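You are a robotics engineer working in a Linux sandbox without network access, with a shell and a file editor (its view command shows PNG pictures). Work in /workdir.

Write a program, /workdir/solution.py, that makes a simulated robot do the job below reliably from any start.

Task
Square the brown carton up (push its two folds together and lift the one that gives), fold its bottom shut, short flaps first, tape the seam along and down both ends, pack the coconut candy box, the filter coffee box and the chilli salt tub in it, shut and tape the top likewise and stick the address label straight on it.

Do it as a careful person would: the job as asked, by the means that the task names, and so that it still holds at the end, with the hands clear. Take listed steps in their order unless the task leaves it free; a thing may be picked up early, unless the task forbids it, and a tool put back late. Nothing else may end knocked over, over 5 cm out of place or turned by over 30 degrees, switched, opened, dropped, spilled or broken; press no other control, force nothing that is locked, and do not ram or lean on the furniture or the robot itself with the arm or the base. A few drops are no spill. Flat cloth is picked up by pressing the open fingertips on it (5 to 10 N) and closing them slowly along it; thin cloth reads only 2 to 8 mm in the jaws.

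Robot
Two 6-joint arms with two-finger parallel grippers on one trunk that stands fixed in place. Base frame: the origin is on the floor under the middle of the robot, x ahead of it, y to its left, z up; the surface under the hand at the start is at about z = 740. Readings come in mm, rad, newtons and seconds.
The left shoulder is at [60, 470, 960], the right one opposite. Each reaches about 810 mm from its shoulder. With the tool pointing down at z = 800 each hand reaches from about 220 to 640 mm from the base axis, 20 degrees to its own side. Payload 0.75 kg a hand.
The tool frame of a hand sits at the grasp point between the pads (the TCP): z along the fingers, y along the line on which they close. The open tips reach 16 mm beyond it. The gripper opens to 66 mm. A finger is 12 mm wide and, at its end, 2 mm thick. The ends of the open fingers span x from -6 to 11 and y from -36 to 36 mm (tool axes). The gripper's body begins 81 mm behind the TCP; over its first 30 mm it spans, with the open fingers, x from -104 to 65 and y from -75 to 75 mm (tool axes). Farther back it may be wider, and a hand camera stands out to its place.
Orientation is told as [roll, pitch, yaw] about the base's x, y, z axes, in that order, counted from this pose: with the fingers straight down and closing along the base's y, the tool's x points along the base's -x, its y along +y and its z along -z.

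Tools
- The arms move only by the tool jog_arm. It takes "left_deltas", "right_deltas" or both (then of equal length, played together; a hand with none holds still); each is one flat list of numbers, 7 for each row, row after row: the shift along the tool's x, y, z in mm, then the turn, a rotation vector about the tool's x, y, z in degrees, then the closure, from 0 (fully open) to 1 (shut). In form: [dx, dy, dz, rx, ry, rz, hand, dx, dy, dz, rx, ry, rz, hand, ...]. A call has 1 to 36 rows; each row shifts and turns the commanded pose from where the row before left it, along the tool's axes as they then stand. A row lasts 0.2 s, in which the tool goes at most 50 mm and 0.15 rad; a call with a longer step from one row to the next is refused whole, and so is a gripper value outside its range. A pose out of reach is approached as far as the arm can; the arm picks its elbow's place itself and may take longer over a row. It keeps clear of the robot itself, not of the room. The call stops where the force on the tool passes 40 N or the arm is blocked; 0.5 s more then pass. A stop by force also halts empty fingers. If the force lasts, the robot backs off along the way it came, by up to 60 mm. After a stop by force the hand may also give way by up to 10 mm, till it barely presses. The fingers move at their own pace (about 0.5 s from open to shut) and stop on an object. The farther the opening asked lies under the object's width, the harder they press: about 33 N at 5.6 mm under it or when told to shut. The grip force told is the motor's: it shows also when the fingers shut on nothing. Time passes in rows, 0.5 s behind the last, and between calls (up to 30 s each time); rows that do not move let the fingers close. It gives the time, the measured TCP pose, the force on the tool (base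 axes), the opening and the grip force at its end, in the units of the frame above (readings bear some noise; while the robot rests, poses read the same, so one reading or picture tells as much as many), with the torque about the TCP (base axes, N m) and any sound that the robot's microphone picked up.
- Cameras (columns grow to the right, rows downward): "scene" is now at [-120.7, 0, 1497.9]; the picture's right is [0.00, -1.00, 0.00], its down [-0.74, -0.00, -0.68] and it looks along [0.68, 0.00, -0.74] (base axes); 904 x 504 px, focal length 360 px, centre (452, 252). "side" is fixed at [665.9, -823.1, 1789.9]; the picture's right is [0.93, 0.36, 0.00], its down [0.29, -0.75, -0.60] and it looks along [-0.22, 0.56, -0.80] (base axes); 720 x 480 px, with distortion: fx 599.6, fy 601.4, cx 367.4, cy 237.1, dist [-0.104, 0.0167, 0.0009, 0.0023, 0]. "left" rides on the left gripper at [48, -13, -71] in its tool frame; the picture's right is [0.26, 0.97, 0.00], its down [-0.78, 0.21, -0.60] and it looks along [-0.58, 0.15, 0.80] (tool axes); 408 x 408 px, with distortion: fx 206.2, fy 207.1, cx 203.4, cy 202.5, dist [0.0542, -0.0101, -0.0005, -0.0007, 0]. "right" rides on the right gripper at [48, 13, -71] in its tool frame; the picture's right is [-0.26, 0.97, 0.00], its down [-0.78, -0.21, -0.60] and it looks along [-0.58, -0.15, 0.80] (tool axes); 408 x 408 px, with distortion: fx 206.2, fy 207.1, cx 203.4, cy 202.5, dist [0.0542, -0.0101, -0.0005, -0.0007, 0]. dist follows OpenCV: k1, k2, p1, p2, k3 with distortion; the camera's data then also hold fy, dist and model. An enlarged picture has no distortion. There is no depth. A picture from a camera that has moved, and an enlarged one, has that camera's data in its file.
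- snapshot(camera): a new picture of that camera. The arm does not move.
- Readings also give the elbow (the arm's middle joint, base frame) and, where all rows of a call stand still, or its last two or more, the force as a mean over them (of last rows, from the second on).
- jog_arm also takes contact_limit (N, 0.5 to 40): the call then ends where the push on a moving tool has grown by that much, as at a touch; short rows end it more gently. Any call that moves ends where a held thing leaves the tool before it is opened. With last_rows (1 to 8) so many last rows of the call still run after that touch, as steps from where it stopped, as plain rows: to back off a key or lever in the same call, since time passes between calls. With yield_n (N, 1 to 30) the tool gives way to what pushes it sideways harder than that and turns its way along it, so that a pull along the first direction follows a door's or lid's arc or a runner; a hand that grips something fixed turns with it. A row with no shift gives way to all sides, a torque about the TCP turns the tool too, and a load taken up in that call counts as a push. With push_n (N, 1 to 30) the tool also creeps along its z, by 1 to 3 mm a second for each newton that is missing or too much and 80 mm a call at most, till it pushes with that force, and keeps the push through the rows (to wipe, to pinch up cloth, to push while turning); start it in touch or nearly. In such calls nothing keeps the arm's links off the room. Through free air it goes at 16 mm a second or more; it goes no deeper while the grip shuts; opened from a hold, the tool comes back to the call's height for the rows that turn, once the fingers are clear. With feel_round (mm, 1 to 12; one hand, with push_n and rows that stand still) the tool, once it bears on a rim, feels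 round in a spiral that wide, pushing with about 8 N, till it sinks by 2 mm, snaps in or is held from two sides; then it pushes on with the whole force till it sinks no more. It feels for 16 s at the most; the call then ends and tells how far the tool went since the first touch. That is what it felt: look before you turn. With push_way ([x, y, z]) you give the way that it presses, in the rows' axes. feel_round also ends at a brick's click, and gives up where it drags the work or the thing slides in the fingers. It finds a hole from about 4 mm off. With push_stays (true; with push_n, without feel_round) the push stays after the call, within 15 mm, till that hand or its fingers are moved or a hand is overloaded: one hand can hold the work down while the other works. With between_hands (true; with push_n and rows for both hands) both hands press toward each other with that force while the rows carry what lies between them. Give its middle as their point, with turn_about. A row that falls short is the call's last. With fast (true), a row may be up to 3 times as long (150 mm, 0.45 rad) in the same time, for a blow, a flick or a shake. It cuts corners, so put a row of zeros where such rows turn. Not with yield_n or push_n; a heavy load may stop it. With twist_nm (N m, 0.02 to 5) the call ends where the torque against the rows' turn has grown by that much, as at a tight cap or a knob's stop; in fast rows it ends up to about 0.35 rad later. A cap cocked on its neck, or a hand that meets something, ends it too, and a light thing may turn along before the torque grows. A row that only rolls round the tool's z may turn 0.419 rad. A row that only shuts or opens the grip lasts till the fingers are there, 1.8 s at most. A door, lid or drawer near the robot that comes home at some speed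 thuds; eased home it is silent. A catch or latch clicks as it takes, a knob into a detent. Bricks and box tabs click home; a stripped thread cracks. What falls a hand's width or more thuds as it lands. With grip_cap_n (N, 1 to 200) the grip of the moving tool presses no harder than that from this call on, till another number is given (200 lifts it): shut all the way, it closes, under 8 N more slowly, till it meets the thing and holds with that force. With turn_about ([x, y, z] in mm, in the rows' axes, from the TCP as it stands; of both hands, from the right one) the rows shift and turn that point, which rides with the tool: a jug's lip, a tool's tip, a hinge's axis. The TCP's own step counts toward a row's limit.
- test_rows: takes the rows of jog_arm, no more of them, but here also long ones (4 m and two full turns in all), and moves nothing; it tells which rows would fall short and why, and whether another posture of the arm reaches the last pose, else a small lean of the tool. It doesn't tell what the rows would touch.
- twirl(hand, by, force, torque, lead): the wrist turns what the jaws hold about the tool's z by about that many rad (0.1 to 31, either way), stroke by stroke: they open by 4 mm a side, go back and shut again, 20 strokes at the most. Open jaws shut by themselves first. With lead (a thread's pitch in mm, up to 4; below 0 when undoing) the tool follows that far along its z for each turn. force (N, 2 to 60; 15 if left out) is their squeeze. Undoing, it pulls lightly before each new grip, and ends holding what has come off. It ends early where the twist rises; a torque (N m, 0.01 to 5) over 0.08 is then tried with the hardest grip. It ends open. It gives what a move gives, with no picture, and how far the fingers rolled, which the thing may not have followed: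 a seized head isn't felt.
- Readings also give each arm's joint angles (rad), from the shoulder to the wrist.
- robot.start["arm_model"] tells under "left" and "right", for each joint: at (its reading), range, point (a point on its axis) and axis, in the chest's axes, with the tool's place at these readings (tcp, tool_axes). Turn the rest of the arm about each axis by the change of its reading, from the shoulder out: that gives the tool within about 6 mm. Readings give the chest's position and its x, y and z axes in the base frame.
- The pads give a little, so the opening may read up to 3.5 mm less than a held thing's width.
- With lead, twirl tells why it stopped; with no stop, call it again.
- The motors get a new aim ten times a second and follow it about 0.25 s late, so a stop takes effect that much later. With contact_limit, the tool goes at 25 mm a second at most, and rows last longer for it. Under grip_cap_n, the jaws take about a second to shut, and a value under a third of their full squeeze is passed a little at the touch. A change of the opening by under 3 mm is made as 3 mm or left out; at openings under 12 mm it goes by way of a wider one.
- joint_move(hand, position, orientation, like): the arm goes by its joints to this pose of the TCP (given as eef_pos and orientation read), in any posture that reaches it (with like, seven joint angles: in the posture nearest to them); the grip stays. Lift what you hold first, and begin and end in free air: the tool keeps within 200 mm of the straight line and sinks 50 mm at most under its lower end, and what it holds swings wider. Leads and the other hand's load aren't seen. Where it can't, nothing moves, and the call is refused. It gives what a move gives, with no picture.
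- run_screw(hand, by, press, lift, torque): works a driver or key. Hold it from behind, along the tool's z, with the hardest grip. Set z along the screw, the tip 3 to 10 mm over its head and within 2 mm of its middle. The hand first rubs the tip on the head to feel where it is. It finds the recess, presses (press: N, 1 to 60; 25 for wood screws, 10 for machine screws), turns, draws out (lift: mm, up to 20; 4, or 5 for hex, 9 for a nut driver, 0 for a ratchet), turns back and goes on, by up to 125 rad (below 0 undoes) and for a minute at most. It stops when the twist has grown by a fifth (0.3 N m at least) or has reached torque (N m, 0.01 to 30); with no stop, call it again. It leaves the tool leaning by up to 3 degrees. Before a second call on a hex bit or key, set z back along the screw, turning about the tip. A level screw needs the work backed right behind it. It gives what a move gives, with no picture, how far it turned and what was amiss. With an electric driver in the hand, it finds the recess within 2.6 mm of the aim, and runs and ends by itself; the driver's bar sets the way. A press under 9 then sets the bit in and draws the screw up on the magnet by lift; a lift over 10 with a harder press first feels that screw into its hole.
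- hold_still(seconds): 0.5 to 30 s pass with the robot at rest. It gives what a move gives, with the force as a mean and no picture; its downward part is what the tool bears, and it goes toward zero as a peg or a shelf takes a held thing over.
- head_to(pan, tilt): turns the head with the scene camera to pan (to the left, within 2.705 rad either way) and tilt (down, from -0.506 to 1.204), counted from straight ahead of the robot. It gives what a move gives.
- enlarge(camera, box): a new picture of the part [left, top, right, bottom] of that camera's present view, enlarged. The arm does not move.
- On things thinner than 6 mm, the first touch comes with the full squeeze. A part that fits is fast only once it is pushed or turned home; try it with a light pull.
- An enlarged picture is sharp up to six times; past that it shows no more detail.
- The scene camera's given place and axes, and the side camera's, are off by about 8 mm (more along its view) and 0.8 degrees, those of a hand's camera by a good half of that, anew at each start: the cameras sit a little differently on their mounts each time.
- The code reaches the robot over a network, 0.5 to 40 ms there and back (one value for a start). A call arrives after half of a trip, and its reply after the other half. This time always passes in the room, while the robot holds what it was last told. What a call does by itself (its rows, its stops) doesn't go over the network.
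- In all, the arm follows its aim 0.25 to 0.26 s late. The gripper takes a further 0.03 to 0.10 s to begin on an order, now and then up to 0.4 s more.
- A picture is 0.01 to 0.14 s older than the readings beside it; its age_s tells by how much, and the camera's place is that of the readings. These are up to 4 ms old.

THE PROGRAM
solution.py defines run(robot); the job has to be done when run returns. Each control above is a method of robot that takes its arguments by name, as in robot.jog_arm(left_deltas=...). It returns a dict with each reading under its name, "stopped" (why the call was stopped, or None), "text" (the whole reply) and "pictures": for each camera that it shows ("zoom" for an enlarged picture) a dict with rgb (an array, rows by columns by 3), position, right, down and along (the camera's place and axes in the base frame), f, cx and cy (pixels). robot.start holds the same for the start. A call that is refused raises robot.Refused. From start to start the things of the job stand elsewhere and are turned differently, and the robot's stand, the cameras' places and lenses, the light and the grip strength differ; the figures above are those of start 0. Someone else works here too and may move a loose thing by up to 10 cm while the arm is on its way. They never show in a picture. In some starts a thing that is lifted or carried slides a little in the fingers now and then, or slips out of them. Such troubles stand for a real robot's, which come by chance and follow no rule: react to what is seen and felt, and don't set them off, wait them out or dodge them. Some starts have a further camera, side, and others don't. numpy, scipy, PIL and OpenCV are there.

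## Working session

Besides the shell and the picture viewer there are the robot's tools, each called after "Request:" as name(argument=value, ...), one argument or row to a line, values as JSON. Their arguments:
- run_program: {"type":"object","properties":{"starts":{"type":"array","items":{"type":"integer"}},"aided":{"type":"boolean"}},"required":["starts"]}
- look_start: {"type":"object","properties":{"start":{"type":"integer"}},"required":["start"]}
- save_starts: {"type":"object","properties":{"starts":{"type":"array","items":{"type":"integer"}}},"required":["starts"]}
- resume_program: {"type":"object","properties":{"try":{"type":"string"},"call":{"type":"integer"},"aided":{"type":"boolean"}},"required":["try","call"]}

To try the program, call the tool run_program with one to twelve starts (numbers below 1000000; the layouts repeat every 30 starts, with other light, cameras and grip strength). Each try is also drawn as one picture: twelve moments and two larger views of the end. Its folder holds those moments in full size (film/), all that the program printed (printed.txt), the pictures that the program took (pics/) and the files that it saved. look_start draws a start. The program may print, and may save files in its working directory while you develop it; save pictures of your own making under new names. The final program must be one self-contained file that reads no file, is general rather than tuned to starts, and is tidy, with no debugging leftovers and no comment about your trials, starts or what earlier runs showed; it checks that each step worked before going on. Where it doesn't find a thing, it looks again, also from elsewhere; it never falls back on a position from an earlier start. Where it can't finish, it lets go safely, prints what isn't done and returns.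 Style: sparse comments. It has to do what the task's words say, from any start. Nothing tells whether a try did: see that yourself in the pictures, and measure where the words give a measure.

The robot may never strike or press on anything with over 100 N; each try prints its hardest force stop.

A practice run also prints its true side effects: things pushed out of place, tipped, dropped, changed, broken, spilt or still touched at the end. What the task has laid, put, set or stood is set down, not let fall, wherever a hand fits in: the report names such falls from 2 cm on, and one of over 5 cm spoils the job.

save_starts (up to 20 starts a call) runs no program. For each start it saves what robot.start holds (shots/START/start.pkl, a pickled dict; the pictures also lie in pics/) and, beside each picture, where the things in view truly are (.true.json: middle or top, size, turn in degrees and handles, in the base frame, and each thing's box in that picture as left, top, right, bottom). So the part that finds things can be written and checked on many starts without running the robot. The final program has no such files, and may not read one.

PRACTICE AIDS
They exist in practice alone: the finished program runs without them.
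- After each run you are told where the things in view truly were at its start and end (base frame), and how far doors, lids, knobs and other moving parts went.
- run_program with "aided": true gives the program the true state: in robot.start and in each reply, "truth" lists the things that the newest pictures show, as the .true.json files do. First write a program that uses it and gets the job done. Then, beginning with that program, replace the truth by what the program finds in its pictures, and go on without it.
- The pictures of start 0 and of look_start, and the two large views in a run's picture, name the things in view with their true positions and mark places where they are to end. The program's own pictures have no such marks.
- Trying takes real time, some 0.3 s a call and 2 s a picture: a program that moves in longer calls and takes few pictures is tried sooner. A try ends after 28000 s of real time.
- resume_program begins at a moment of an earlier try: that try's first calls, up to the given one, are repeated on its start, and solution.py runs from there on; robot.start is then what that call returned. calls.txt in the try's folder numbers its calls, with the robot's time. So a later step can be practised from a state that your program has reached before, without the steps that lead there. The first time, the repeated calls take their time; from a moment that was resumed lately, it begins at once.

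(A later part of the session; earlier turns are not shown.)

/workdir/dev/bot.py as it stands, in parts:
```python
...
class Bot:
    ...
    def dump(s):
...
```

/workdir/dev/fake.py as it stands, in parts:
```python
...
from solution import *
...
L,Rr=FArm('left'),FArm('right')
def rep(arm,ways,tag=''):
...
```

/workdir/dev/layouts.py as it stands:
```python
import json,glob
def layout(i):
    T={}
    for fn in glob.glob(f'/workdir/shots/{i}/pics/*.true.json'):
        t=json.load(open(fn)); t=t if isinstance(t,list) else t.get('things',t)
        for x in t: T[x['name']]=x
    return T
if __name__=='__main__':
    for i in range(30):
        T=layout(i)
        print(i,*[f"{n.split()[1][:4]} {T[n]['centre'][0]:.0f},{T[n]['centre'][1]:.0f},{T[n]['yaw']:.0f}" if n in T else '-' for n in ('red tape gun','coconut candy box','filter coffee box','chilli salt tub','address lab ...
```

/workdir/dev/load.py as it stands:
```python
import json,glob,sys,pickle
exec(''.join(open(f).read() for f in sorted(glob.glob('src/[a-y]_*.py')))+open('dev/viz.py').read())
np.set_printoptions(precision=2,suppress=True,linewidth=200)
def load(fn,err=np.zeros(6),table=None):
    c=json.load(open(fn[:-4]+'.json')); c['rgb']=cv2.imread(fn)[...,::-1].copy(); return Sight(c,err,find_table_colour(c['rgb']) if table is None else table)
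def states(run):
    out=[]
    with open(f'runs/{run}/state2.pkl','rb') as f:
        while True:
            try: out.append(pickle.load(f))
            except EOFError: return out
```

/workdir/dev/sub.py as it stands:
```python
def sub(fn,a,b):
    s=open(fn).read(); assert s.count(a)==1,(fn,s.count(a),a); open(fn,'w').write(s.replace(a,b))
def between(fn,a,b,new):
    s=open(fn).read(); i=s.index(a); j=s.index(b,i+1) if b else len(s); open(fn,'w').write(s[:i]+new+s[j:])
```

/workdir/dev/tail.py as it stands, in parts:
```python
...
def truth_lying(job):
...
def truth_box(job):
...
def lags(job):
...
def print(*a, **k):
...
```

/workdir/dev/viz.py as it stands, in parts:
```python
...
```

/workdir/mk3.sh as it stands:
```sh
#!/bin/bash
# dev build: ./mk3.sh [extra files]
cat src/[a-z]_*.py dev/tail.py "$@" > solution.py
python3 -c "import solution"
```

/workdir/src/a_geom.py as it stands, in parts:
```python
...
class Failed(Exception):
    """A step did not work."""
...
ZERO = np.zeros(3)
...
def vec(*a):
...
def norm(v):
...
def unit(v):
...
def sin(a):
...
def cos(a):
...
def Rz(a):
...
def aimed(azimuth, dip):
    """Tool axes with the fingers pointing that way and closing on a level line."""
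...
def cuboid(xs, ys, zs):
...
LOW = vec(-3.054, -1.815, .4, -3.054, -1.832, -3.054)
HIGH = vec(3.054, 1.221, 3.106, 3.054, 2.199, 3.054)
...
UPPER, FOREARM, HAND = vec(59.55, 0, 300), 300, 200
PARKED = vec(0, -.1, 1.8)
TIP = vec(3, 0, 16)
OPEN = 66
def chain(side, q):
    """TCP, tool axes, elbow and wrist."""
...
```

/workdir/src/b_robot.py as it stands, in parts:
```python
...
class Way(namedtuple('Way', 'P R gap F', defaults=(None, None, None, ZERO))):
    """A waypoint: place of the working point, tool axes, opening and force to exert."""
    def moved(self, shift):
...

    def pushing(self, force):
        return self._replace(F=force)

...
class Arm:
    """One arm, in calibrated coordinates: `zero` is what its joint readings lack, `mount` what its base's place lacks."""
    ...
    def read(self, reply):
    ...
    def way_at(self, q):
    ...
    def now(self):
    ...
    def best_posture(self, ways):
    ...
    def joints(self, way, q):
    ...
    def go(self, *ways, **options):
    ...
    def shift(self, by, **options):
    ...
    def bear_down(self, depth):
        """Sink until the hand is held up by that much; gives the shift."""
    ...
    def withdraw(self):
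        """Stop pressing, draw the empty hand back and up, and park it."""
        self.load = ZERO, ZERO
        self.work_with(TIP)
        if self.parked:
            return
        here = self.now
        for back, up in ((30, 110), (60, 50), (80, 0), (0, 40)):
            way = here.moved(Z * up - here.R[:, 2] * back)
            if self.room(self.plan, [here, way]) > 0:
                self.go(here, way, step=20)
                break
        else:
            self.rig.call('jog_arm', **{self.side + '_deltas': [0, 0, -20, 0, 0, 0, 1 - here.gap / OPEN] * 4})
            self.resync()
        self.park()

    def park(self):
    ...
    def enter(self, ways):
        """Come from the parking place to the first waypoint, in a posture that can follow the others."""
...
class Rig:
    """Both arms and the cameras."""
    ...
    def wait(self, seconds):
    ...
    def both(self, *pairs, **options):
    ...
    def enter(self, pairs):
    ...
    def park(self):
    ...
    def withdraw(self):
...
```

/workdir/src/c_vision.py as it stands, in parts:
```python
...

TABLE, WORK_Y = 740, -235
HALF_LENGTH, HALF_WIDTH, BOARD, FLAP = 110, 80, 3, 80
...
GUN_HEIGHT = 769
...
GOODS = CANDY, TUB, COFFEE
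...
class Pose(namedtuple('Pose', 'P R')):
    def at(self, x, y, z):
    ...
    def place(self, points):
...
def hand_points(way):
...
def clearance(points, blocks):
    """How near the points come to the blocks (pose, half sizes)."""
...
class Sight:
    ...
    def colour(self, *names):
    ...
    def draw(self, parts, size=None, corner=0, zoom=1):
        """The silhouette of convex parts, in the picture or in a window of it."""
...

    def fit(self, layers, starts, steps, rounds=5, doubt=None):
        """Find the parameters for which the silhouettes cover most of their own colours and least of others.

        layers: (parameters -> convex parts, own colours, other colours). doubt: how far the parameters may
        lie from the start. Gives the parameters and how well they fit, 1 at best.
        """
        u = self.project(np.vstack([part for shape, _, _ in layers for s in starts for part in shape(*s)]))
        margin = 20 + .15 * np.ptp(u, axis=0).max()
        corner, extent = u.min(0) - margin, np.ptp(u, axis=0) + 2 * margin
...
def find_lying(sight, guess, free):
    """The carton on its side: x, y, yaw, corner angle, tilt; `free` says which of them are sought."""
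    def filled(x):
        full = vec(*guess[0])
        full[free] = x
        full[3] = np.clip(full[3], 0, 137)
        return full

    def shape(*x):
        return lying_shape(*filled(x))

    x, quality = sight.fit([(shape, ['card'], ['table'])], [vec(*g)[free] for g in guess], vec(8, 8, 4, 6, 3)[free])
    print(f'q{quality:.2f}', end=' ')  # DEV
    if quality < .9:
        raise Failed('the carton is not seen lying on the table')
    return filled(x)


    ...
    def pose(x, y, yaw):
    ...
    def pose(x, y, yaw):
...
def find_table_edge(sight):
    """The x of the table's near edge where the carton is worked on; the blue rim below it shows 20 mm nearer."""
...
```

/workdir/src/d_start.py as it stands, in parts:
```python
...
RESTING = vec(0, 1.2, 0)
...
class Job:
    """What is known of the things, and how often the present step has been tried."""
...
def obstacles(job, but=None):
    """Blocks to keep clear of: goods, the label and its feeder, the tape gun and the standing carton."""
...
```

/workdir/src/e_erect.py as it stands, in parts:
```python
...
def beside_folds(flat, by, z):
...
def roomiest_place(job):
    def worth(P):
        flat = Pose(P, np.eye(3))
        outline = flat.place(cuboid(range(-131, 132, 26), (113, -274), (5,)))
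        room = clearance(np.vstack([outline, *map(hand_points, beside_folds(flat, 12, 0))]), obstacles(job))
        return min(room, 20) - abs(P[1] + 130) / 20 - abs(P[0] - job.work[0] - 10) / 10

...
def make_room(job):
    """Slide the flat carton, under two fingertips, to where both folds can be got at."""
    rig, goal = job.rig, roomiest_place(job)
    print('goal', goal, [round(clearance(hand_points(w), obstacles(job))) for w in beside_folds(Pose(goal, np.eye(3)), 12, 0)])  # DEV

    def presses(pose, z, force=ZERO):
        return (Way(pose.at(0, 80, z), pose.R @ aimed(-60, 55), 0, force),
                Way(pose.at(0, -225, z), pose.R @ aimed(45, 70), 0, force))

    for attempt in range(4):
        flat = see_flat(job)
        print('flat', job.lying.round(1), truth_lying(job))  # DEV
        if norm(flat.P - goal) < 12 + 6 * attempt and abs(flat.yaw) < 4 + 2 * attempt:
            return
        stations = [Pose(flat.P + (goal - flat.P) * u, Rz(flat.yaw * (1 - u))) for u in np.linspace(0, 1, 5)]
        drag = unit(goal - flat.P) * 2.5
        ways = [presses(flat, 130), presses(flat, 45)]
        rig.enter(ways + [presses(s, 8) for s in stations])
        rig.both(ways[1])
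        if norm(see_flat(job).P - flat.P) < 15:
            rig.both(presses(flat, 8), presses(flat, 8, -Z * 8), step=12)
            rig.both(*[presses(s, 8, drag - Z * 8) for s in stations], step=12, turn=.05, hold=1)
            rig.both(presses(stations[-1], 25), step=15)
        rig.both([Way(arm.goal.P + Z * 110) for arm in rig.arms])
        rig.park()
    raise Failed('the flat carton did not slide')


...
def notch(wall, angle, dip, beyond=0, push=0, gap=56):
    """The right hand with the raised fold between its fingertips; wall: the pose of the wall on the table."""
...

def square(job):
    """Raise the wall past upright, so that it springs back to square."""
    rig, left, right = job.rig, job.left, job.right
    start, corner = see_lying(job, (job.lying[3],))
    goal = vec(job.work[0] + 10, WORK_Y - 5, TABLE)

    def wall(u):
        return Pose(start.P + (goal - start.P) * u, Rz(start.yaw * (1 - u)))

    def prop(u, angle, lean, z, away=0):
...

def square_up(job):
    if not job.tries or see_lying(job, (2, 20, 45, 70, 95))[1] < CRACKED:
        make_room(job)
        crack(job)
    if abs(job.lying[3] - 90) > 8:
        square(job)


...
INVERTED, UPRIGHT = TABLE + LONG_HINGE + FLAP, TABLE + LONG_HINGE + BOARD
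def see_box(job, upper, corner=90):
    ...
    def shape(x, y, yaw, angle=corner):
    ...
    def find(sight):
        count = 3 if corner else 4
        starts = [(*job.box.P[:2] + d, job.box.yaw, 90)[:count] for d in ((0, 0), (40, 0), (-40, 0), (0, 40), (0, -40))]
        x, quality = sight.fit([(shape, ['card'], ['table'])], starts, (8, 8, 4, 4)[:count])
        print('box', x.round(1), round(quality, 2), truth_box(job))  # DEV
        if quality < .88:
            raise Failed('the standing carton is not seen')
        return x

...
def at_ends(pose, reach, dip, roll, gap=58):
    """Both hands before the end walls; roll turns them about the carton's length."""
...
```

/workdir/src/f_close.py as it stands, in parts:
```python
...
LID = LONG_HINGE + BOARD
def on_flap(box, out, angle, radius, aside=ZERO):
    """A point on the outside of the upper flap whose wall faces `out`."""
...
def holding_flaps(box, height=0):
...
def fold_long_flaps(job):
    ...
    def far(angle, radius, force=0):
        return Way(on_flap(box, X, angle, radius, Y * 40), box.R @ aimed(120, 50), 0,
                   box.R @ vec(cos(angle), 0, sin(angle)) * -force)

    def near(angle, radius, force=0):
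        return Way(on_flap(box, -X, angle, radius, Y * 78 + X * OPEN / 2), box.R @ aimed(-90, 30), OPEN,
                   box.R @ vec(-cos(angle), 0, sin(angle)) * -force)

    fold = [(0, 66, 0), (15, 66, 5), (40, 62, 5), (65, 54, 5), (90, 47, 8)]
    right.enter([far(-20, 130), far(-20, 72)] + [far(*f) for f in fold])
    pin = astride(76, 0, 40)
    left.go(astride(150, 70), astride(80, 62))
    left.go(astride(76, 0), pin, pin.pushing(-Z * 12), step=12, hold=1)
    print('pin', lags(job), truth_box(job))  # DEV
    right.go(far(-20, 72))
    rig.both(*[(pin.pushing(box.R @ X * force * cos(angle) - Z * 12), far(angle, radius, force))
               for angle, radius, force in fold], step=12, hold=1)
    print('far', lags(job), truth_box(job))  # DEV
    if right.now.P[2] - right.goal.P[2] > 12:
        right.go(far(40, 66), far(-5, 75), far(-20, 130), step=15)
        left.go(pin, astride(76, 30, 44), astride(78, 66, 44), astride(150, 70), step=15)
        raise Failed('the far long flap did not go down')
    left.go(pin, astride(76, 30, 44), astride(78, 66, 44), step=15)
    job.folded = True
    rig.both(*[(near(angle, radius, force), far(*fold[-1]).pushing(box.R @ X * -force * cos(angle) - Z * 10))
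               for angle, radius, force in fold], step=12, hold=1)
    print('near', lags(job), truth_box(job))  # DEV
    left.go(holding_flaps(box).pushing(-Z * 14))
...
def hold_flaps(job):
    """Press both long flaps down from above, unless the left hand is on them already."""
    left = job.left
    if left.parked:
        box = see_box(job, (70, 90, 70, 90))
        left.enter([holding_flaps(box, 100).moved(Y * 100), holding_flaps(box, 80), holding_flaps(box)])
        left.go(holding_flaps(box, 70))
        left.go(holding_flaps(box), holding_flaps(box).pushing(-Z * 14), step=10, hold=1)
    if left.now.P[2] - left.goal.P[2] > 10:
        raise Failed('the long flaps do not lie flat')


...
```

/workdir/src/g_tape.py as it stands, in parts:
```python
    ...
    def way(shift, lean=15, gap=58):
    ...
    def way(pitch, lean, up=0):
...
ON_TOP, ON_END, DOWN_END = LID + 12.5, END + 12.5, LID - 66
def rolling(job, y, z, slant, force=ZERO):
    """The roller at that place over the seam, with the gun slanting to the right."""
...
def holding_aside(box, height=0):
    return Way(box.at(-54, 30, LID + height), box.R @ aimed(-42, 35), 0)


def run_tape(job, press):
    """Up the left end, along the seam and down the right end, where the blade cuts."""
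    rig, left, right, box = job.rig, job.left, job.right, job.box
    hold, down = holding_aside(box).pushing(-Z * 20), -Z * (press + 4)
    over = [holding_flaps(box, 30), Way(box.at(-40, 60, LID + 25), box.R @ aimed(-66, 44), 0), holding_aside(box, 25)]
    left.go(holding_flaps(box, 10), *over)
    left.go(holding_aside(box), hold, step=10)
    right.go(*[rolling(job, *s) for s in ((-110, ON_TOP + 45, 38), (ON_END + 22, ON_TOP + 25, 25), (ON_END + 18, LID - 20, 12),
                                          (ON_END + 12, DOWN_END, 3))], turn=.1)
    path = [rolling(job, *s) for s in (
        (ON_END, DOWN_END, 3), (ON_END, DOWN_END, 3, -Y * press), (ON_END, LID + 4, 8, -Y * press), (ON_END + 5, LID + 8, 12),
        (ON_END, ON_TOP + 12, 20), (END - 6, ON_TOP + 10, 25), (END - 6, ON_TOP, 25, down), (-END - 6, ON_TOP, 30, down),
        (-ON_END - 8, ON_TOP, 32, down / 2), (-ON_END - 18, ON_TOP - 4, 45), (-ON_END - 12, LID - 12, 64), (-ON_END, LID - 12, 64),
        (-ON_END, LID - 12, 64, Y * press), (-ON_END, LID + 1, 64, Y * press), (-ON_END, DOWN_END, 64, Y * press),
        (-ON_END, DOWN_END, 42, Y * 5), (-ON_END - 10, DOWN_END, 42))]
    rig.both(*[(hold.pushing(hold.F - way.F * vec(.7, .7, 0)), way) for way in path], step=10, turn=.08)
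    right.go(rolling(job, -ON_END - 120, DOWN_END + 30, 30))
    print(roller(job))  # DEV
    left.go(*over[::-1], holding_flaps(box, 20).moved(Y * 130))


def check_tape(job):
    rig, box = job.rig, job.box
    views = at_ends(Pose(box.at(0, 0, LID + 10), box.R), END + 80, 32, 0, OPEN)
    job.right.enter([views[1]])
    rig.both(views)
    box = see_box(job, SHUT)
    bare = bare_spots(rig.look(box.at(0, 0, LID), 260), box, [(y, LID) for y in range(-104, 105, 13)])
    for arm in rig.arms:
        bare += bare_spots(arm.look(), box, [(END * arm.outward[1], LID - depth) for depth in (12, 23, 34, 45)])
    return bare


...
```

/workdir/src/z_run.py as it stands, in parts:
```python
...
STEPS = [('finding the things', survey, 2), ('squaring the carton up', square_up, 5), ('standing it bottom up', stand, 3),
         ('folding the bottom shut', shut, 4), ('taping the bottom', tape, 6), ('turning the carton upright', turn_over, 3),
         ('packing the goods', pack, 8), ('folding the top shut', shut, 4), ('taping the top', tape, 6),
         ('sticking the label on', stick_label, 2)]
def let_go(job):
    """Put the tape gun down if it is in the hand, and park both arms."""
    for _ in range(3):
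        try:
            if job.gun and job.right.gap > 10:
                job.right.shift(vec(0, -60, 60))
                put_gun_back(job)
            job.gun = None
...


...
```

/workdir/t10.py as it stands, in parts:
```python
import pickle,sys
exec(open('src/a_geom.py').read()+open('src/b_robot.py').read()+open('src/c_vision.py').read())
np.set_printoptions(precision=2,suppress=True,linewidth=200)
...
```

```bash
cd /workdir && python3 - <<'E'
exec(open('dev/sub.py').read())
f='src/e_erect.py'
between(f,"def square(job):","def square_up(job):",'''def prop(wall, angle, away=0):
    """The left fingertips on the left wall, a little above its fold."""
    along, out = vec(0, -cos(angle), sin(angle)), vec(0, sin(angle), cos(angle))
    P = wall.at(*vec(0, HALF_LENGTH, BOARD) + along * 36 + out * (BOARD + 1 + away))
    return Way(P, wall.R @ aimed(-90, 68 - angle / 3.7), 40, wall.R @ out * -2 * (not away))


def square(job):
    """Raise the wall well past upright and keep it there a while, so that it springs back to square."""
    rig, left, right = job.rig, job.left, job.right
    rig.withdraw()
    wall, corner = see_lying(job, (job.lying[3],))
    rise = [(prop(wall, angle), notch(wall, angle, 55, 0, 2)) for angle in np.linspace(corner, 104, 9)[1:]]
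    over = [notch(wall, angle, 55 + (angle - 104) / 2) for angle in (113, 121, 129, 136)]
    back = [notch(wall, angle, 58, beyond) for angle, beyond in ((122, 5), (110, 10), (95, 20), (85, 35), (75, 70))]
    first = notch(wall, corner, 62)
    near = prop(wall, corner, 20), first.moved(wall.R @ vec(0, -30, 15))
    rig.enter([[way.moved(Z * 70) for way in near], near] + rise)
    if norm(see_lying(job, (corner,))[0].P - wall.P) > 8:
        raise Failed('the carton has been moved')
    rig.both(near)
    rig.both((prop(wall, corner, 2), first), *rise, step=12)
    print('risen', lags(job), truth_lying(job))  # DEV
    drop = right.bear_down(4)
    print('drop', drop, lags(job))  # DEV
    left.go(prop(wall, 104, 20).moved(Z * 15), prop(wall, 104, 110).moved(Z * 130), step=20)
    left.park()
    right.go(over[0].moved(drop), step=12)
    print('past', lags(job))  # DEV
    if see_lying(job, (70, 90, 112))[1] > 100:
        right.go(*[way.moved(drop) for way in over[1:]], step=12)
        rig.wait(8)
        print('over', lags(job), truth_lying(job))  # DEV
        right.go(*back[:2], step=15)
    right.go(*back[2:], step=15)
    if abs(see_lying(job, (45, 75, 90, 105))[1] - 90) > 12:
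        raise Failed('the carton is not square')


''')
sub(f,"Way(pose.at(0, -225, z), pose.R @ aimed(45, 70), 0, force))","Way(pose.at(0, -225, z), pose.R @ aimed(45, 88), 0, force))")
sub(f,'''        room = clearance(np.vstack([outline, *map(hand_points, beside_folds(flat, 12, 0))]), obstacles(job))
''','''        leaning = flat.place(cuboid(range(-131, 132, 26), (113,), (0,)))
        hands = *beside_folds(flat, 12, 0), prop(flat, 25), prop(flat, 104, 10), *at_ends(Pose(P + Z * 127, flat.R), 130, 5, -90)
        room = clearance(np.vstack([outline, *[leaning + (Y + Z) * d for d in (30, 60, 80)], *map(hand_points, hands)]), obstacles(job))
''')
f='src/g_tape.py'
between(f,"    over = [holding_flaps(box, 30)","    right.go(*[rolling(job, *s) for s in ((-110",'''    left.withdraw()
    left.enter([holding_aside(box, 80), hold])
    left.go(holding_aside(box, 25))
    left.go(holding_aside(box), hold, step=10)
''')
sub(f,'''    left.go(*over[::-1], holding_flaps(box, 20).moved(Y * 130))
''','''    left.withdraw()
''')
sub(f,'''    job.right.enter([views[1]])
    rig.both(views)
''','''    rig.enter([[way.moved(Z * 40) for way in views], views])
    rig.both(views)
''')
sub(f,'''def check_tape(job):''','''def clear_gun(job):
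    """From wherever the roller is, take the gun up and to the right of the carton."""
    right, box = job.right, job.box
    _, y, z = (right.now.P - box.P) @ box.R
    if right.point[2] > 100 and y > -ON_END - 60:
        aside = 20 * np.sign(y) * (z < LID + 8)
        right.go(right.now.moved(box.R @ vec(0, aside, 10)), rolling(job, y + aside, ON_TOP + 40, 25 if y > 0 else 40),
                 rolling(job, -220, ON_TOP + 50, 40), step=20)


def check_tape(job):''')
f='src/z_run.py'
sub(f,"job.right.shift(vec(0, -60, 60))","clear_gun(job)")
f='src/c_vision.py'
sub(f,'''    def fit(self, layers''','''    def explained(self, parts, name):
        """Which part of the patches of that colour that it overlaps the silhouette covers."""
        mask = cv2.dilate(self.draw(parts), np.ones((7, 7))) > 0
        patches = cv2.connectedComponents(cv2.erode(self.colour(name).astype(np.uint8), np.ones((5, 5))))[1]
        return float(mask[np.isin(patches, patches[mask]) & (patches > 0)].sum()) / max(np.isin(patches, patches[mask & (patches > 0)]).sum(), 1)

    def fit(self, layers''')
sub(f,'''    print(f'q{quality:.2f}', end=' ')  # DEV
    if quality < .9:''','''    print(f'q{quality:.2f} e{sight.explained(shape(*x), "card"):.2f}', end=' ')  # DEV
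    if quality < .9 or sight.explained(shape(*x), 'card') < .8:''')
f='src/e_erect.py'
sub(f,'''round(quality, 2), truth_box(job))  # DEV
        if quality < .88:''','''round(quality, 2), round(sight.explained(shape(*x), 'card'), 2), truth_box(job))  # DEV
        if quality < .88 or sight.explained(shape(*x), 'card') < .8:''')
E
cat > dev/dry.py <<'E'
"""Kinematic dry run: python3 dev/dry.py [layouts]"""
import sys, pickle, inspect, glob, math
sys.path.insert(0,'/workdir/dev')
from layouts import layout
src=''.join(open(f).read() for f in sorted(glob.glob('/workdir/src/[a-z]_*.py')))
exec('\n'.join(l if not l.endswith('# DEV') else '' for l in src.split('\n')))
GUNS=pickle.load(open('/workdir/dev/guns.pkl','rb'))
EDGES={11:317}
W=type('W',(),{})()
def where():
    return [f.function for f in inspect.stack(0)[2:] if f.function not in ('go','play','both','shift','grip','<listcomp>','enter','jump','park','row','_row','fake_call','call','<dictcomp>')][0]
class Dummy:
    def share(s,*a): return 1
def fake_call(rig,tool,**k):
    for a in rig.arms:
        if tool=='jog_arm' and a.side+'_deltas' in k:
            a.motors=a.plan.copy(); a.gap=a.goal.gap
            if a.gap==0:
                names=[f.function for f in inspect.stack(0)]
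                if a.side=='right' and ('take_gun' in names or W.job.gun): a.gap=22
                if 'pick' in names or 'carry' in names: a.gap=W.good.width-1.5
    return {'text':'','stopped':None}
Rig.call=fake_call
Rig.look=lambda *a: Dummy(); Arm.look=lambda *a: Dummy(); Rig.face=lambda *a: 0
def note(kind,val):
    key=(W.step,W.at,kind); W.notes[key]=min(val,W.notes.get(key,1e9))
def check(arm,q,jump=False):
    job=W.job; p,R=chain(arm.side,q)[:2]
    pts=hand_points(Way(p+R@TIP,R,arm.goal.gap))
    blocks=[(pose,vec(*g[2:5])/2) for g,pose in job.goods.items() if not (W.at in('pick','carry','pack_next','drag') and g==W.good or W.at=='drag' or g.name in job.packed)]
    ob=obstacles(job)[len(job.goods):]
    if W.at!='take_label': blocks+=ob[:2]
    if not job.gun and W.at not in('take_gun','put_gun_back'): blocks+=ob[2:7]
    if blocks: note(arm.side[0]+'-things',clearance(pts,blocks))
    note(arm.side[0]+'-table',pts[16:,2].min()-TABLE)
    if jump and job.box: note(arm.side[0]+'-jumpbox',clearance(pts,[(Pose(job.box.P+Z*(0 if job.box.P[2]==INVERTED or not job.folded else -40),job.box.R),vec(84,114,W.top if job.box.P[2]==INVERTED or not job.folded else 94))]))
    note(arm.side[0]+'-room',100*min((q-LOW).min(),(HIGH-q).min()))
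def _row(arm,way):
    q=arm.joints(way,arm.plan); note(arm.side[0]+'-swing',100*(.5-np.abs(q-arm.plan).max())); arm.plan,arm.goal=q,way; check(arm,q); return [0]*7
Arm.row=_row
_play=Rig.play
def play(rig,*a,**k):
    W.at=where(); return _play(rig,*a,**k)
Rig.play=play
def jump(arm,q):
    W.at=where()+'/jump'; W.top=54 if W.job.folded else 131
    for u in np.linspace(0,1,12)[1:]: check(arm,arm.plan+(q-arm.plan)*u,True)
    arm.plan=q; arm.motors=q.copy(); arm.goal=arm.way_at(q)
Arm.jump=jump
Arm.bear_down=lambda arm,d: -Z*4
def resync(arm): arm.plan,arm.goal=arm.motors,arm.now
Arm.resync=resync
def touch_table(job): job.touches=[1]
def jitter(mm,deg): return vec(*W.rng.uniform(-mm,mm,2),0),Rz(W.rng.uniform(-deg,deg))
def see_flat(job):
    if where()=='make_room':
        W.n+=1
        if W.n==3:
            d,R=jitter(7,3); W.flat=Pose(roomiest_place(job)+d,R)
    job.lying=vec(*W.flat.P[:2],W.flat.yaw,2,0); return W.flat
def see_lying(job,corners,free=0):
    c={(2,8,15):12,(2,20,35,50):22,(70,90,112):112,(45,75,90,105):91}.get(corners,corners[0])
    job.lying[3]=c; return W.flat,c
def see_box(job,upper,corner=90):
    if W.seen!=(W.step,where()) and where() not in('unmoved',):
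        d,R=jitter(*W.spread); job.box=Pose(vec(*job.work[:2],job.box.P[2])+d,R)
    W.seen=(W.step,where()); return job.box
def see_label(job): return job.label
def see_goods(job): job.goods={g:p for g,p in job.goods.items() if g.name not in job.packed}
def search(rig,find,near=None,height=0): return W.job.gun_home
def find_held_gun(*a): return vec(W.rng.uniform(12,24),W.rng.uniform(-5,5),-3)
def seam_is_bare(job): return where()=='tape'
def bare_spots(*a): return []
def fit_good(sight,good,*a): W.good=good; return W.job.goods[good],1
_pick=pick
def pick(job,arm,grasp,onward): W.good=grasp.good; W.plan.append(arm.side[0]+grasp.good.colour); _pick(job,arm,grasp,onward)
_drag=drag
def drag(job,good):
    W.plan.append('drag'+good.colour); W.good=good; _drag(job,good); job.goods[good]=Pose(vec(*job.left.goal.P[:2],job.goods[good].P[2]),job.goods[good].R)
_li=look_inside
def look_inside(job):
    try: _li(job)
    except AttributeError: pass
    job.packed=dict(W.packed); job.packed[W.good.name]=1; W.packed=dict(job.packed)
def find_held_label(*a): return vec(0,0,0,30)
def check_label(job): pass
def dry(i,seed=0,spread=(14,7),steps=None):
    T=layout(i); W.rng=np.random.default_rng(seed*100+i); W.notes={}; W.n=0; W.seen=0; W.spread=spread; W.plan=[]; W.packed={}
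    rig=Rig.__new__(Rig); rig.arms=[]
    for side in('left','right'):
        a=Arm.__new__(Arm); a.rig,a.side,a.zero,a.mount,a.point,a.load,a.gap=rig,side,np.zeros(6),ZERO,TIP,(ZERO,ZERO),OPEN
        a.outward=Y if side=='left' else -Y; a.goal=Way(gap=OPEN); a.motors=np.r_[PARKED,RESTING]; a.resync(); rig.arms.append(a)
    rig.left,rig.right=rig.arms; rig.wide=Dummy(); rig.wide.origin=vec(-120,0,1498)
    job=W.job=Job(rig); c=T['brown carton inside']; yaw=c['yaw']+90
    W.flat=Pose(vec(*c.get('top',c.get('centre'))[:2],TABLE)+Rz(yaw)@X*45,Rz(yaw))
    job.edge=EDGES.get(i,255); job.work=vec(np.clip(job.edge+90,365,410),WORK_Y,TABLE)
    g=GUNS[i]; job.gun_home=job.gun_left=Pose(vec(g[0],g[1],GUN_HEIGHT),Rz(g[2]))
    job.goods={g:Pose(vec(*T[g.name]['centre']),Rz(T[g.name]['yaw'])) for g in GOODS}
    l=T['address label']; job.label=Pose(vec(*l['centre']),Rz(l['yaw']+90))
    out=[]
    for n,(name,step,_) in enumerate(STEPS[1:],1):
        W.step=f'{n}{step.__name__}'
        try: step(job)
        except Failed as e:
            out.append(f'FAIL {W.step} {[f.function for f in inspect.trace()][1:3]} {str(e)[:70]}')
            job.gun=None
            for a in rig.arms: a.point=TIP; a.motors=np.r_[PARKED,RESTING]; a.resync()
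            if n<=2: job.box=Pose(vec(*job.work[:2],INVERTED),np.eye(3))
            if n==5: job.box,job.folded=Pose(vec(*job.work[:2],UPRIGHT),np.eye(3)),False
            if n==6: job.goods={}
    lim={'things':3,'table':3,'jumpbox':8,'room':4,'swing':20}
    out+=[f'{s}.{a}.{k}={v:.0f}' for (s,a,k),v in W.notes.items() if v<lim[k[2:]]]
    return out
if __name__=='__main__':
    for i in [int(a) for a in sys.argv[1:]] or range(30):
        print(i,*dry(i),W.plan,sep=' | ',flush=True)
E
./mk3.sh && time python3 dev/dry.py 0 16
```

```text
0 | 6pack.pick/jump.r-jumpbox=6 | ['lgreen', 'rgreen', 'lcard', 'rcard', 'lred', 'rred']
16 | FAIL 4tape ['tape', 'run_tape'] the left arm has no way through [[318.0, -216.0, 1005.0], [318.0, -216 | 3shut.crease/jump.r-jumpbox=-3 | 6pack.pick.l-things=2 | ['lgreen', 'rgreen', 'lcard', 'rcard', 'lred', 'rred']
real	0m7.266s
user	0m7.334s
sys	0m0.064s
```

```bash
cd /workdir && python3 - <<'E'
exec(open('dev/sub.py').read())
sub('src/b_robot.py','''    def pushing(self, force):''','''    def backed(self, by):
        return self.moved(-by * self.R[:, 2])

    def pushing(self, force):''')
sub('src/b_robot.py',"way = here.moved(Z * up - here.R[:, 2] * back)","way = here.backed(back).moved(Z * up)")
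sub('src/g_tape.py',"box.at(-54, 30, LID + height)","box.at(-54, 50, LID + height)")
sub('src/g_tape.py',"left.enter([holding_aside(box, 80), hold])","left.enter([holding_aside(box, 30).backed(60), holding_aside(box, 25), hold])")
E
python3 dev/dry.py | cut -c1-420 | sed -e "s/'//g"
```

```text
0 | 6pack.pick/jump.r-jumpbox=6 | [lgreen, rgreen, lcard, rcard, lred, rred]
1 | [lgreen, rgreen, lcard, rcard, lred, rred]
2 | 6pack.pick/jump.r-jumpbox=-5 | [rgreen, lcard, rcard, lred, rred]
3 | [lgreen, rgreen, rcard, lred, rred]
4 | 6pack.pick.l-things=-0 | [lgreen, rgreen, lcard, rcard, lred, rred]
5 | [lgreen, rgreen, lcard, rcard, rred]
6 | 3shut.crease/jump.r-jumpbox=8 | [lgreen, rgreen, lcard, rcard, lred, rred]
7 | 3shut.crease/jump.r-jumpbox=1 | 7shut.crease/jump.r-jumpbox=4 | [rgreen, lcard, rcard, lred, rred]
8 | [lgreen, rgreen, lcard, rcard, lred, rred]
9 | 3shut.crease/jump.r-jumpbox=6 | [lgreen, rgreen, lcard, rcard, lred, rred]
10 | [lgreen, rgreen, lcard, rcard, lred, rred]
11 | FAIL 3shut [shut, fold_long_flaps] the right arm has no way through [[538.0, -198.0, 1043.0], [518.0, -19 | FAIL 4tape [tape, hold_flaps] the left arm has no way through [[418.0, -64.0, 1025.0], [418.0, -164. | 1square_up.square.l-room=1 | 7shut.fold_short_flaps.l-room=3 | [lgreen, rgreen, lcard, rcard, lred, rred]
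12 | 5turn_over.turn_over.r-things=-0 | 6pack.pick/jump.r-jumpbox=1 | [rgreen, lcard, rcard, lred, rred]
13 | 1square_up.crack.r-things=-1 | 5turn_over.turn_over.r-things=-0 | [lgreen, rgreen, rcard, lred, rred]
14 | 5turn_over.turn_over.r-things=-0 | [lgreen, rgreen, lcard, rcard, lred, rred]
15 | FAIL 3shut [shut, fold_long_flaps] the right arm has no way through [[502.0, -177.0, 1043.0], [482.0, -17 | 4tape.run_tape/jump.l-jumpbox=-6 | [rgreen, lcard, rcard, lred, rred]
16 | 3shut.crease/jump.r-jumpbox=-3 | 6pack.pick.l-things=2 | [lgreen, rgreen, lcard, rcard, lred, rred]
17 | 3shut.crease/jump.r-jumpbox=8 | 6pack.pick/jump.r-jumpbox=-14 | [lgreen, rgreen, lcard, rcard, rred]
18 | [lgreen, rgreen, lcard, rcard, lred, rred]
19 | 7shut.crease/jump.r-jumpbox=8 | [rcard, lred, rred, draggreen, rgreen]
20 | FAIL 1square_up [square_up, make_room] the left arm has no way through [[341.0, 72.0, 870.0], [341.0, 72.0, 7 | 2stand.stand/jump.r-jumpbox=-45 | [lgreen, rgreen, lcard, rcard, lred, rred]
21 | [rgreen, lcard, rcard, lred, rred]
22 | [rgreen, lcard, rcard, lred, rred]
23 | [lgreen, rgreen, lcard, rcard, lred, rred]
24 | [lgreen, rgreen, lcard, rcard, lred, rred]
25 | 6pack.pick.l-things=3 | [rgreen, lcard, rcard, lred, rred]
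26 | [lcard, rcard, rred, draggreen, lgreen, rgreen]
27 | 2stand.stand.l-things=2 | 6pack.pick/jump.r-jumpbox=2 | [rgreen, lcard, rcard, lred, rred]
28 | 3shut.crease/jump.r-jumpbox=2 | 7shut.crease/jump.r-jumpbox=1 | [lgreen, rgreen, lcard, rcard, lred, rred]
29 | [lgreen, rgreen, lcard, rcard, lred, rred]
```

```bash
cd /workdir && cat > /tmp/t3.py <<'E'
exec(open('dev/fake.py').read())
fold = [(0, 66, 0), (15, 66, 5), (40, 62, 5), (65, 54, 5), (90, 47, 8)]
for az,dip,ay in ((120,50,40),(120,50,20),(115,45,30),(110,50,30),(110,45,20)):
  print(az,dip,ay)
  for z in (INVERTED,UPRIGHT):
   o=[]
   for x in (350,380,410,425):
    r=[]
    for dy in (-15,15):
     for yaw in (-7,0,7):
      box=Pose(vec(x,-235+dy,z),Rz(yaw))
      far=lambda angle,radius,force=0: Way(on_flap(box, X, angle, radius, Y * ay), box.R @ aimed(az, dip), 0)
      r.append(Rr.best_posture([far(-20,130),far(-20,72)]+[far(*f) for f in fold])[0])
    o.append(np.round(r,1))
   print('  ',*o)
E
python3 /tmp/t3.py
```

```text
120 50 40
   [0.5 0.4 0.3 0.5 0.4 0.3] [0.4 0.2 0 0.4 0.1 -9] [0 -9 -9 -9 -9 -9] [-9 -9 -9 -9 -9 -9]
   [0.6 0.6 0.5 0.6 0.6 0.5] [0.6 0.5 0.4 0.6 0.5 0.3] [0.4 0.3 0 0.4 0.1 -9] [0.3 0 -9 0.2 -9 -9]
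120 50 20
   [0.5 0.4 0.3 0.5 0.4 0.3] [0.4 0.3 0.1 0.4 0.2 -9] [0.2 -9 -9 0 -9 -9] [-9 -9 -9 -9 -9 -9]
   [0.6 0.6 0.5 0.6 0.6 0.5] [0.6 0.5 0.4 0.6 0.5 0.4] [0.5 0.3 0.1 0.4 0.2 -9] [0.4 0.1 -9 0.3 -9 -9]
115 45 30
   [0.6 0.5 0.4 0.6 0.5 0.4] [0.5 0.4 0.2 0.5 0.4 0.1] [0.3 0 -9 0.2 -9 -9] [0.1 -9 -9 0 -9 -9]
   [0.6 0.6 0.6 0.6 0.6 0.6] [0.6 0.6 0.5 0.6 0.6 0.5] [0.5 0.4 0.2 0.5 0.4 0.1] [0.5 0.3 -0.2 0.4 0.2 -9]
110 50 30
   [0.6 0.6 0.5 0.6 0.6 0.5] [0.6 0.5 0.4 0.6 0.4 0.3] [0.4 0.2 -9 0.3 0.1 -9] [0.2 -9 -9 0.1 -9 -9]
   [0.6 0.6 0.6 0.6 0.6 0.6] [0.6 0.6 0.6 0.6 0.6 0.5] [0.6 0.5 0.4 0.6 0.5 0.3] [0.5 0.4 0.2 0.5 0.3 0]
110 45 20
   [0.6 0.6 0.5 0.6 0.6 0.5] [0.6 0.5 0.4 0.6 0.5 0.3] [0.5 0.3 -0.1 0.4 0.2 -9] [0.3 0 -9 0.3 -9 -9]
   [0.6 0.6 0.6 0.6 0.6 0.6] [0.6 0.6 0.6 0.6 0.6 0.5] [0.6 0.5 0.4 0.6 0.5 0.3] [0.5 0.4 0.2 0.5 0.4 0.1]
```

```bash
cd /workdir && python3 - <<'E'
exec(open('dev/sub.py').read())
sub('src/a_geom.py',"PARKED = vec(0, -.1, 1.8)","PARKED = vec(0, -.35, 1.6)")
f='src/f_close.py'
sub(f,"Y * 40), box.R @ aimed(120, 50), 0,","Y * 20), box.R @ aimed(110, 46), 0,")
sub(f,"right.enter([far(-20, 130), far(-20, 72)]","right.enter([far(-20, 110), far(-20, 72)]")
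sub(f,"far(-5, 75), far(-20, 130), step=15)","far(-5, 75), far(-20, 110), step=15)")
sub(f,'''        left.enter([holding_flaps(box, 100).moved(Y * 100), holding_flaps(box, 80), holding_flaps(box)])
        left.go(holding_flaps(box, 70))
''','''        left.enter([holding_flaps(box, 80).moved(Y * 100), holding_flaps(box, 70), holding_flaps(box)])
        left.go(holding_flaps(box, 70))
''')
f='src/e_erect.py'
between(f,"    def presses(pose, z, force=ZERO):","        rig.both(ways[1])",'''    def presses(pose, z, force=ZERO):
        return (Way(pose.at(0, 80, z), pose.R @ aimed(-60, np.interp(pose.P[1], (-200, -80), (52, 78))), 0, force),
                Way(pose.at(0, -225, z), pose.R @ aimed(45, 88), 0, force))

    for attempt in range(4):
        flat = see_flat(job)
        print('flat', job.lying.round(1), truth_lying(job))  # DEV
        if norm(flat.P - goal) < 12 + 6 * attempt and abs(flat.yaw) < 4 + 2 * attempt:
            return
        stations = [Pose(flat.P + (goal - flat.P) * u, Rz(flat.yaw * (1 - u))) for u in np.linspace(0, 1, 5)]
        drag = unit(goal - flat.P) * 2.5
        ways = [presses(flat, 110), presses(flat, 45)]
        rig.enter(ways + [presses(s, 8) for s in stations])
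''')
sub(f,"        rig.both([Way(arm.goal.P + Z * 110) for arm in rig.arms])\n        rig.park()\n","        rig.withdraw()\n")
E
cat > /tmp/t5.py <<'E'
exec(open('dev/load.py').read())
o={}
for i in range(30):
    r=[]
    for s in (i,i+90,i+120):
        fn=f'shots/{s}/pics/000_scene.png'
        if glob.glob(fn):
            try: r.append(round(find_table_edge(load(fn))))
            except Exception as e: pass
    o[i]=int(np.mean(r)); print(i,r,end='; ')
pickle.dump(o,open('dev/edges.pkl','wb'))
E
python3 /tmp/t5.py; echo; sed -i "s/^EDGES=.*/EDGES=pickle.load(open('\/workdir\/dev\/edges.pkl','rb'))/" dev/dry.py; python3 dev/dry.py | cut -c1-420 | sed -e "s/'//g" -e 's/| \[[a-z, ]*\]$//' | grep '|'
```

```text
0 [242, 230]; 1 [237, 249]; 2 [220, 244]; 3 [277, 272]; 4 [275, 283]; 5 [227, 238]; 6 [261, 271]; 7 [245, 235]; 8 [280, 276]; 9 [272, 282]; 10 [275, 262, 280]; 11 [341, 309, 312]; 12 [228, 234, 212]; 13 [236, 261, 255]; 14 [228, 237, 259]; 15 [274, 252, 266]; 16 [272, 273, 271]; 17 [258, 285, 260]; 18 [276, 268, 261]; 19 [228, 226, 242]; 20 [259, 256]; 21 [256, 267]; 22 [272, 268]; 23 [266, 294]; 24 [266, 276]; 25 [244, 238]; 26 [290, 258]; 27 [242, 242]; 28 [266, 240]; 29 [282, 272]; 
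4 | 6pack.pick.l-things=-0 
11 | FAIL 7shut [shut, fold_short_flaps] the left arm has no way through [[422.0, -66.0, 906.0], [421.0, -116.0 | 8tape.run_tape/jump.l-jumpbox=-6 
12 | 5turn_over.turn_over.r-things=-0 
13 | 1square_up.crack.r-things=-1 | 5turn_over.turn_over.r-things=-0 
14 | 5turn_over.turn_over.r-things=-0 
15 | 7shut.crease/jump.r-jumpbox=8 
16 | 3shut.crease/jump.r-jumpbox=5 | 6pack.pick.l-things=2 
17 | 6pack.pick/jump.r-jumpbox=5 
20 | 7shut.fold_short_flaps.l-room=4 
25 | 6pack.pick.l-things=3 
27 | 2stand.stand.l-things=2 
28 | 3shut.crease/jump.r-jumpbox=6 
```

```bash
cd /workdir && cat > /tmp/t3.py <<'E'
exec(open('dev/fake.py').read())
for base in (20,28,12):
 print(base)
 for z in (INVERTED,UPRIGHT):
   o=[]
   for x in (350,380,410,425):
    r=[]
    for dy in (-15,15):
     for yaw in (-7,0,7):
      box=Pose(vec(x,-235+dy,z),Rz(yaw))
      pair=lambda angle,radius: Way(on_flap(box, Y, angle, radius), box.R @ aimed(-90, base + max(0, angle - 20) / 4), 60)
      ws=[pair(-45, 95), pair(-15, 65),pair(0, 62), pair(20, 62), pair(40, 62), pair(60, 50), pair(80, 50), pair(100, 50)]
      r.append(L.best_posture(ws)[0])
    o.append(np.round(r,1))
   print('  ',*o)
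box=Pose(vec(420,-250,UPRIGHT),Rz(5)); base=20
rep(L,[pair(-45, 95), pair(-15, 65),pair(0, 62), pair(20, 62), pair(40, 62), pair(60, 50), pair(80, 50), pair(100, 50)])
box=Pose(vec(365,-235,UPRIGHT),Rz(0)); base=20
rep(L,[pair(-45, 95), pair(-15, 65),pair(0, 62), pair(20, 62), pair(40, 62), pair(60, 50), pair(80, 50), pair(100, 50)])
E
python3 /tmp/t3.py
```

```text
20
   [0.1 0.3 0.3 0.3 0.4 0.5] [-9 0.1 0.3 0.2 0.3 0.4] [-9 -9 0.1 -9 0.2 0.3] [-9 -9 -9 -9 0.1 0.3]
   [0.1 0.2 0.2 0.2 0.3 0.4] [-9 0.1 0.2 0.1 0.2 0.3] [-9 -9 0.1 0 0.1 0.2] [-9 -9 0 -9 0.1 0.2]
28
   [-9 -0.1 0.2 0.2 0.3 0.4] [-9 -9 -9 -9 0.2 0.3] [-9 -9 -9 -9 -9 0.1] [-9 -9 -9 -9 -9 -9]
   [-9 0.1 0.2 0.2 0.3 0.3] [-9 -9 0.1 0.1 0.2 0.2] [-9 -9 -9 -9 0 0.1] [-9 -9 -9 -9 -9 0.1]
12
   [0.3 0.3 0.4 0.4 0.4 0.5] [0.1 0.3 0.3 0.3 0.4 0.4] [-9 0.1 0.2 0.2 0.3 0.4] [-9 -0.1 0.2 0 0.2 0.3]
   [0.1 0.2 0.3 0.3 0.3 0.4] [0 0.1 0.2 0.2 0.3 0.3] [-9 0 0.1 0.1 0.2 0.3] [-9 0 0.1 0 0.1 0.2]
 | room -0.03 lo [-1 0.7 0.4 -1.8 0.5 0.8] hi [-0.8 1.2 1.5 -0.6 0.8 2.2] | room -0.03 lo [-1 0.7 0.4 1.3 -0.8 -2.4] hi [-0.8 1.2 1.5 2.6 -0.5 -1]
 | room 0.22 lo [-1 0.6 0.9 -1.8 0.5 1.1] hi [-0.8 1 1.7 -0.8 0.7 2.2] | room 0.22 lo [-1 0.6 0.9 1.3 -0.7 -2.1] hi [-0.8 1 1.7 2.4 -0.5 -0.9]
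```

```bash
cd /workdir && cat > /tmp/t6.py <<'E'
import sys; args=sys.argv[1:]; __name__='x'
exec(open('/workdir/dev/dry.py').read())
from collections import Counter
def pack(job): job.goods={}
STEPS[6]=('p',pack,1)
for wy in map(int,args):
    WORK_Y=wy
    for edge in (260,290,320):
        EDGES[16]=edge; C=Counter()
        for seed in range(10):
            for o in dry(16,seed,(14,6)):
                if o.startswith('FAIL'): C[' '.join(o.split()[1:6]).replace("'",'')]+=1
                elif 'room' in o or 'swing' in o or int(o.split('=')[1])<0: C[o.split('=')[0]]+=1
        print(wy,edge,dict(C),flush=True)
E
(python3 /tmp/t6.py -235 -225 > /tmp/o1 &  python3 /tmp/t6.py -215 -205 > /tmp/o2; wait); cat /tmp/o1 /tmp/o2 | cut -c1-700
```

```text
-235 260 {}
-235 290 {'7shut.fold_short_flaps.l-room': 1}
-235 320 {'3shut [shut, fold_short_flaps] the left': 4, '4tape.run_tape/jump.l-jumpbox': 4, '7shut [shut, fold_short_flaps] the left': 3, '8tape.run_tape/jump.l-jumpbox': 3, '3shut.fold_short_flaps.l-room': 1, '4tape.run_tape.r-room': 1, '7shut.fold_short_flaps.l-room': 1}
-225 260 {}
-225 290 {}
-225 320 {'3shut [shut, fold_short_flaps] the left': 2, '4tape.run_tape/jump.l-jumpbox': 2, '4tape [tape, run_tape] the right': 2, '7shut [shut, fold_short_flaps] the left': 2, '8tape.run_tape/jump.l-jumpbox': 2, '3shut.fold_long_flaps/jump.r-room': 1, '3shut.fold_long_flaps.r-room': 1}
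-215 260 {}
-215 290 {}
-215 320 {'4tape [tape, run_tape] the right': 4, '3shut.fold_short_flaps.l-room': 1, '3shut [shut, fold_long_flaps] the right': 1, '4tape.run_tape/jump.l-jumpbox': 1, '7shut.fold_short_flaps.l-room': 1}
-205 260 {}
-205 290 {'4tape [tape, run_tape] the right': 1}
-205 320 {'4tape [tape, run_tape] the right': 7, '3shut [shut, fold_long_flaps] the right': 1, '4tape.run_tape/jump.l-jumpbox': 1, '4tape.run_tape.r-room': 1}
```

```bash
cd /workdir && sed -i 's/TABLE, WORK_Y = 740, -235/TABLE, WORK_Y = 740, -220/' src/c_vision.py && python3 dev/dry.py | cut -c1-420 | sed -e "s/'//g" -e 's/| \[[a-z, ]*\]$//' | grep '|'; ./mk3.sh
```

```text
4 | 6pack.pick.l-things=-0 
11 | FAIL 4tape [tape, run_tape] the right arm cannot reach [413. -98. 929.] 
12 | 5turn_over.turn_over.r-things=-0 
13 | 1square_up.crack.r-things=-1 | 5turn_over.turn_over.r-things=-0 
14 | 5turn_over.turn_over.r-things=-0 
16 | 3shut.crease/jump.r-jumpbox=5 | 6pack.pick.l-things=2 
17 | 6pack.pick/jump.r-jumpbox=1 
25 | 6pack.pick.l-things=3 
27 | 2stand.stand.l-things=1 | 5turn_over.turn_over.l-things=3 
28 | 3shut.crease/jump.r-jumpbox=7 
```

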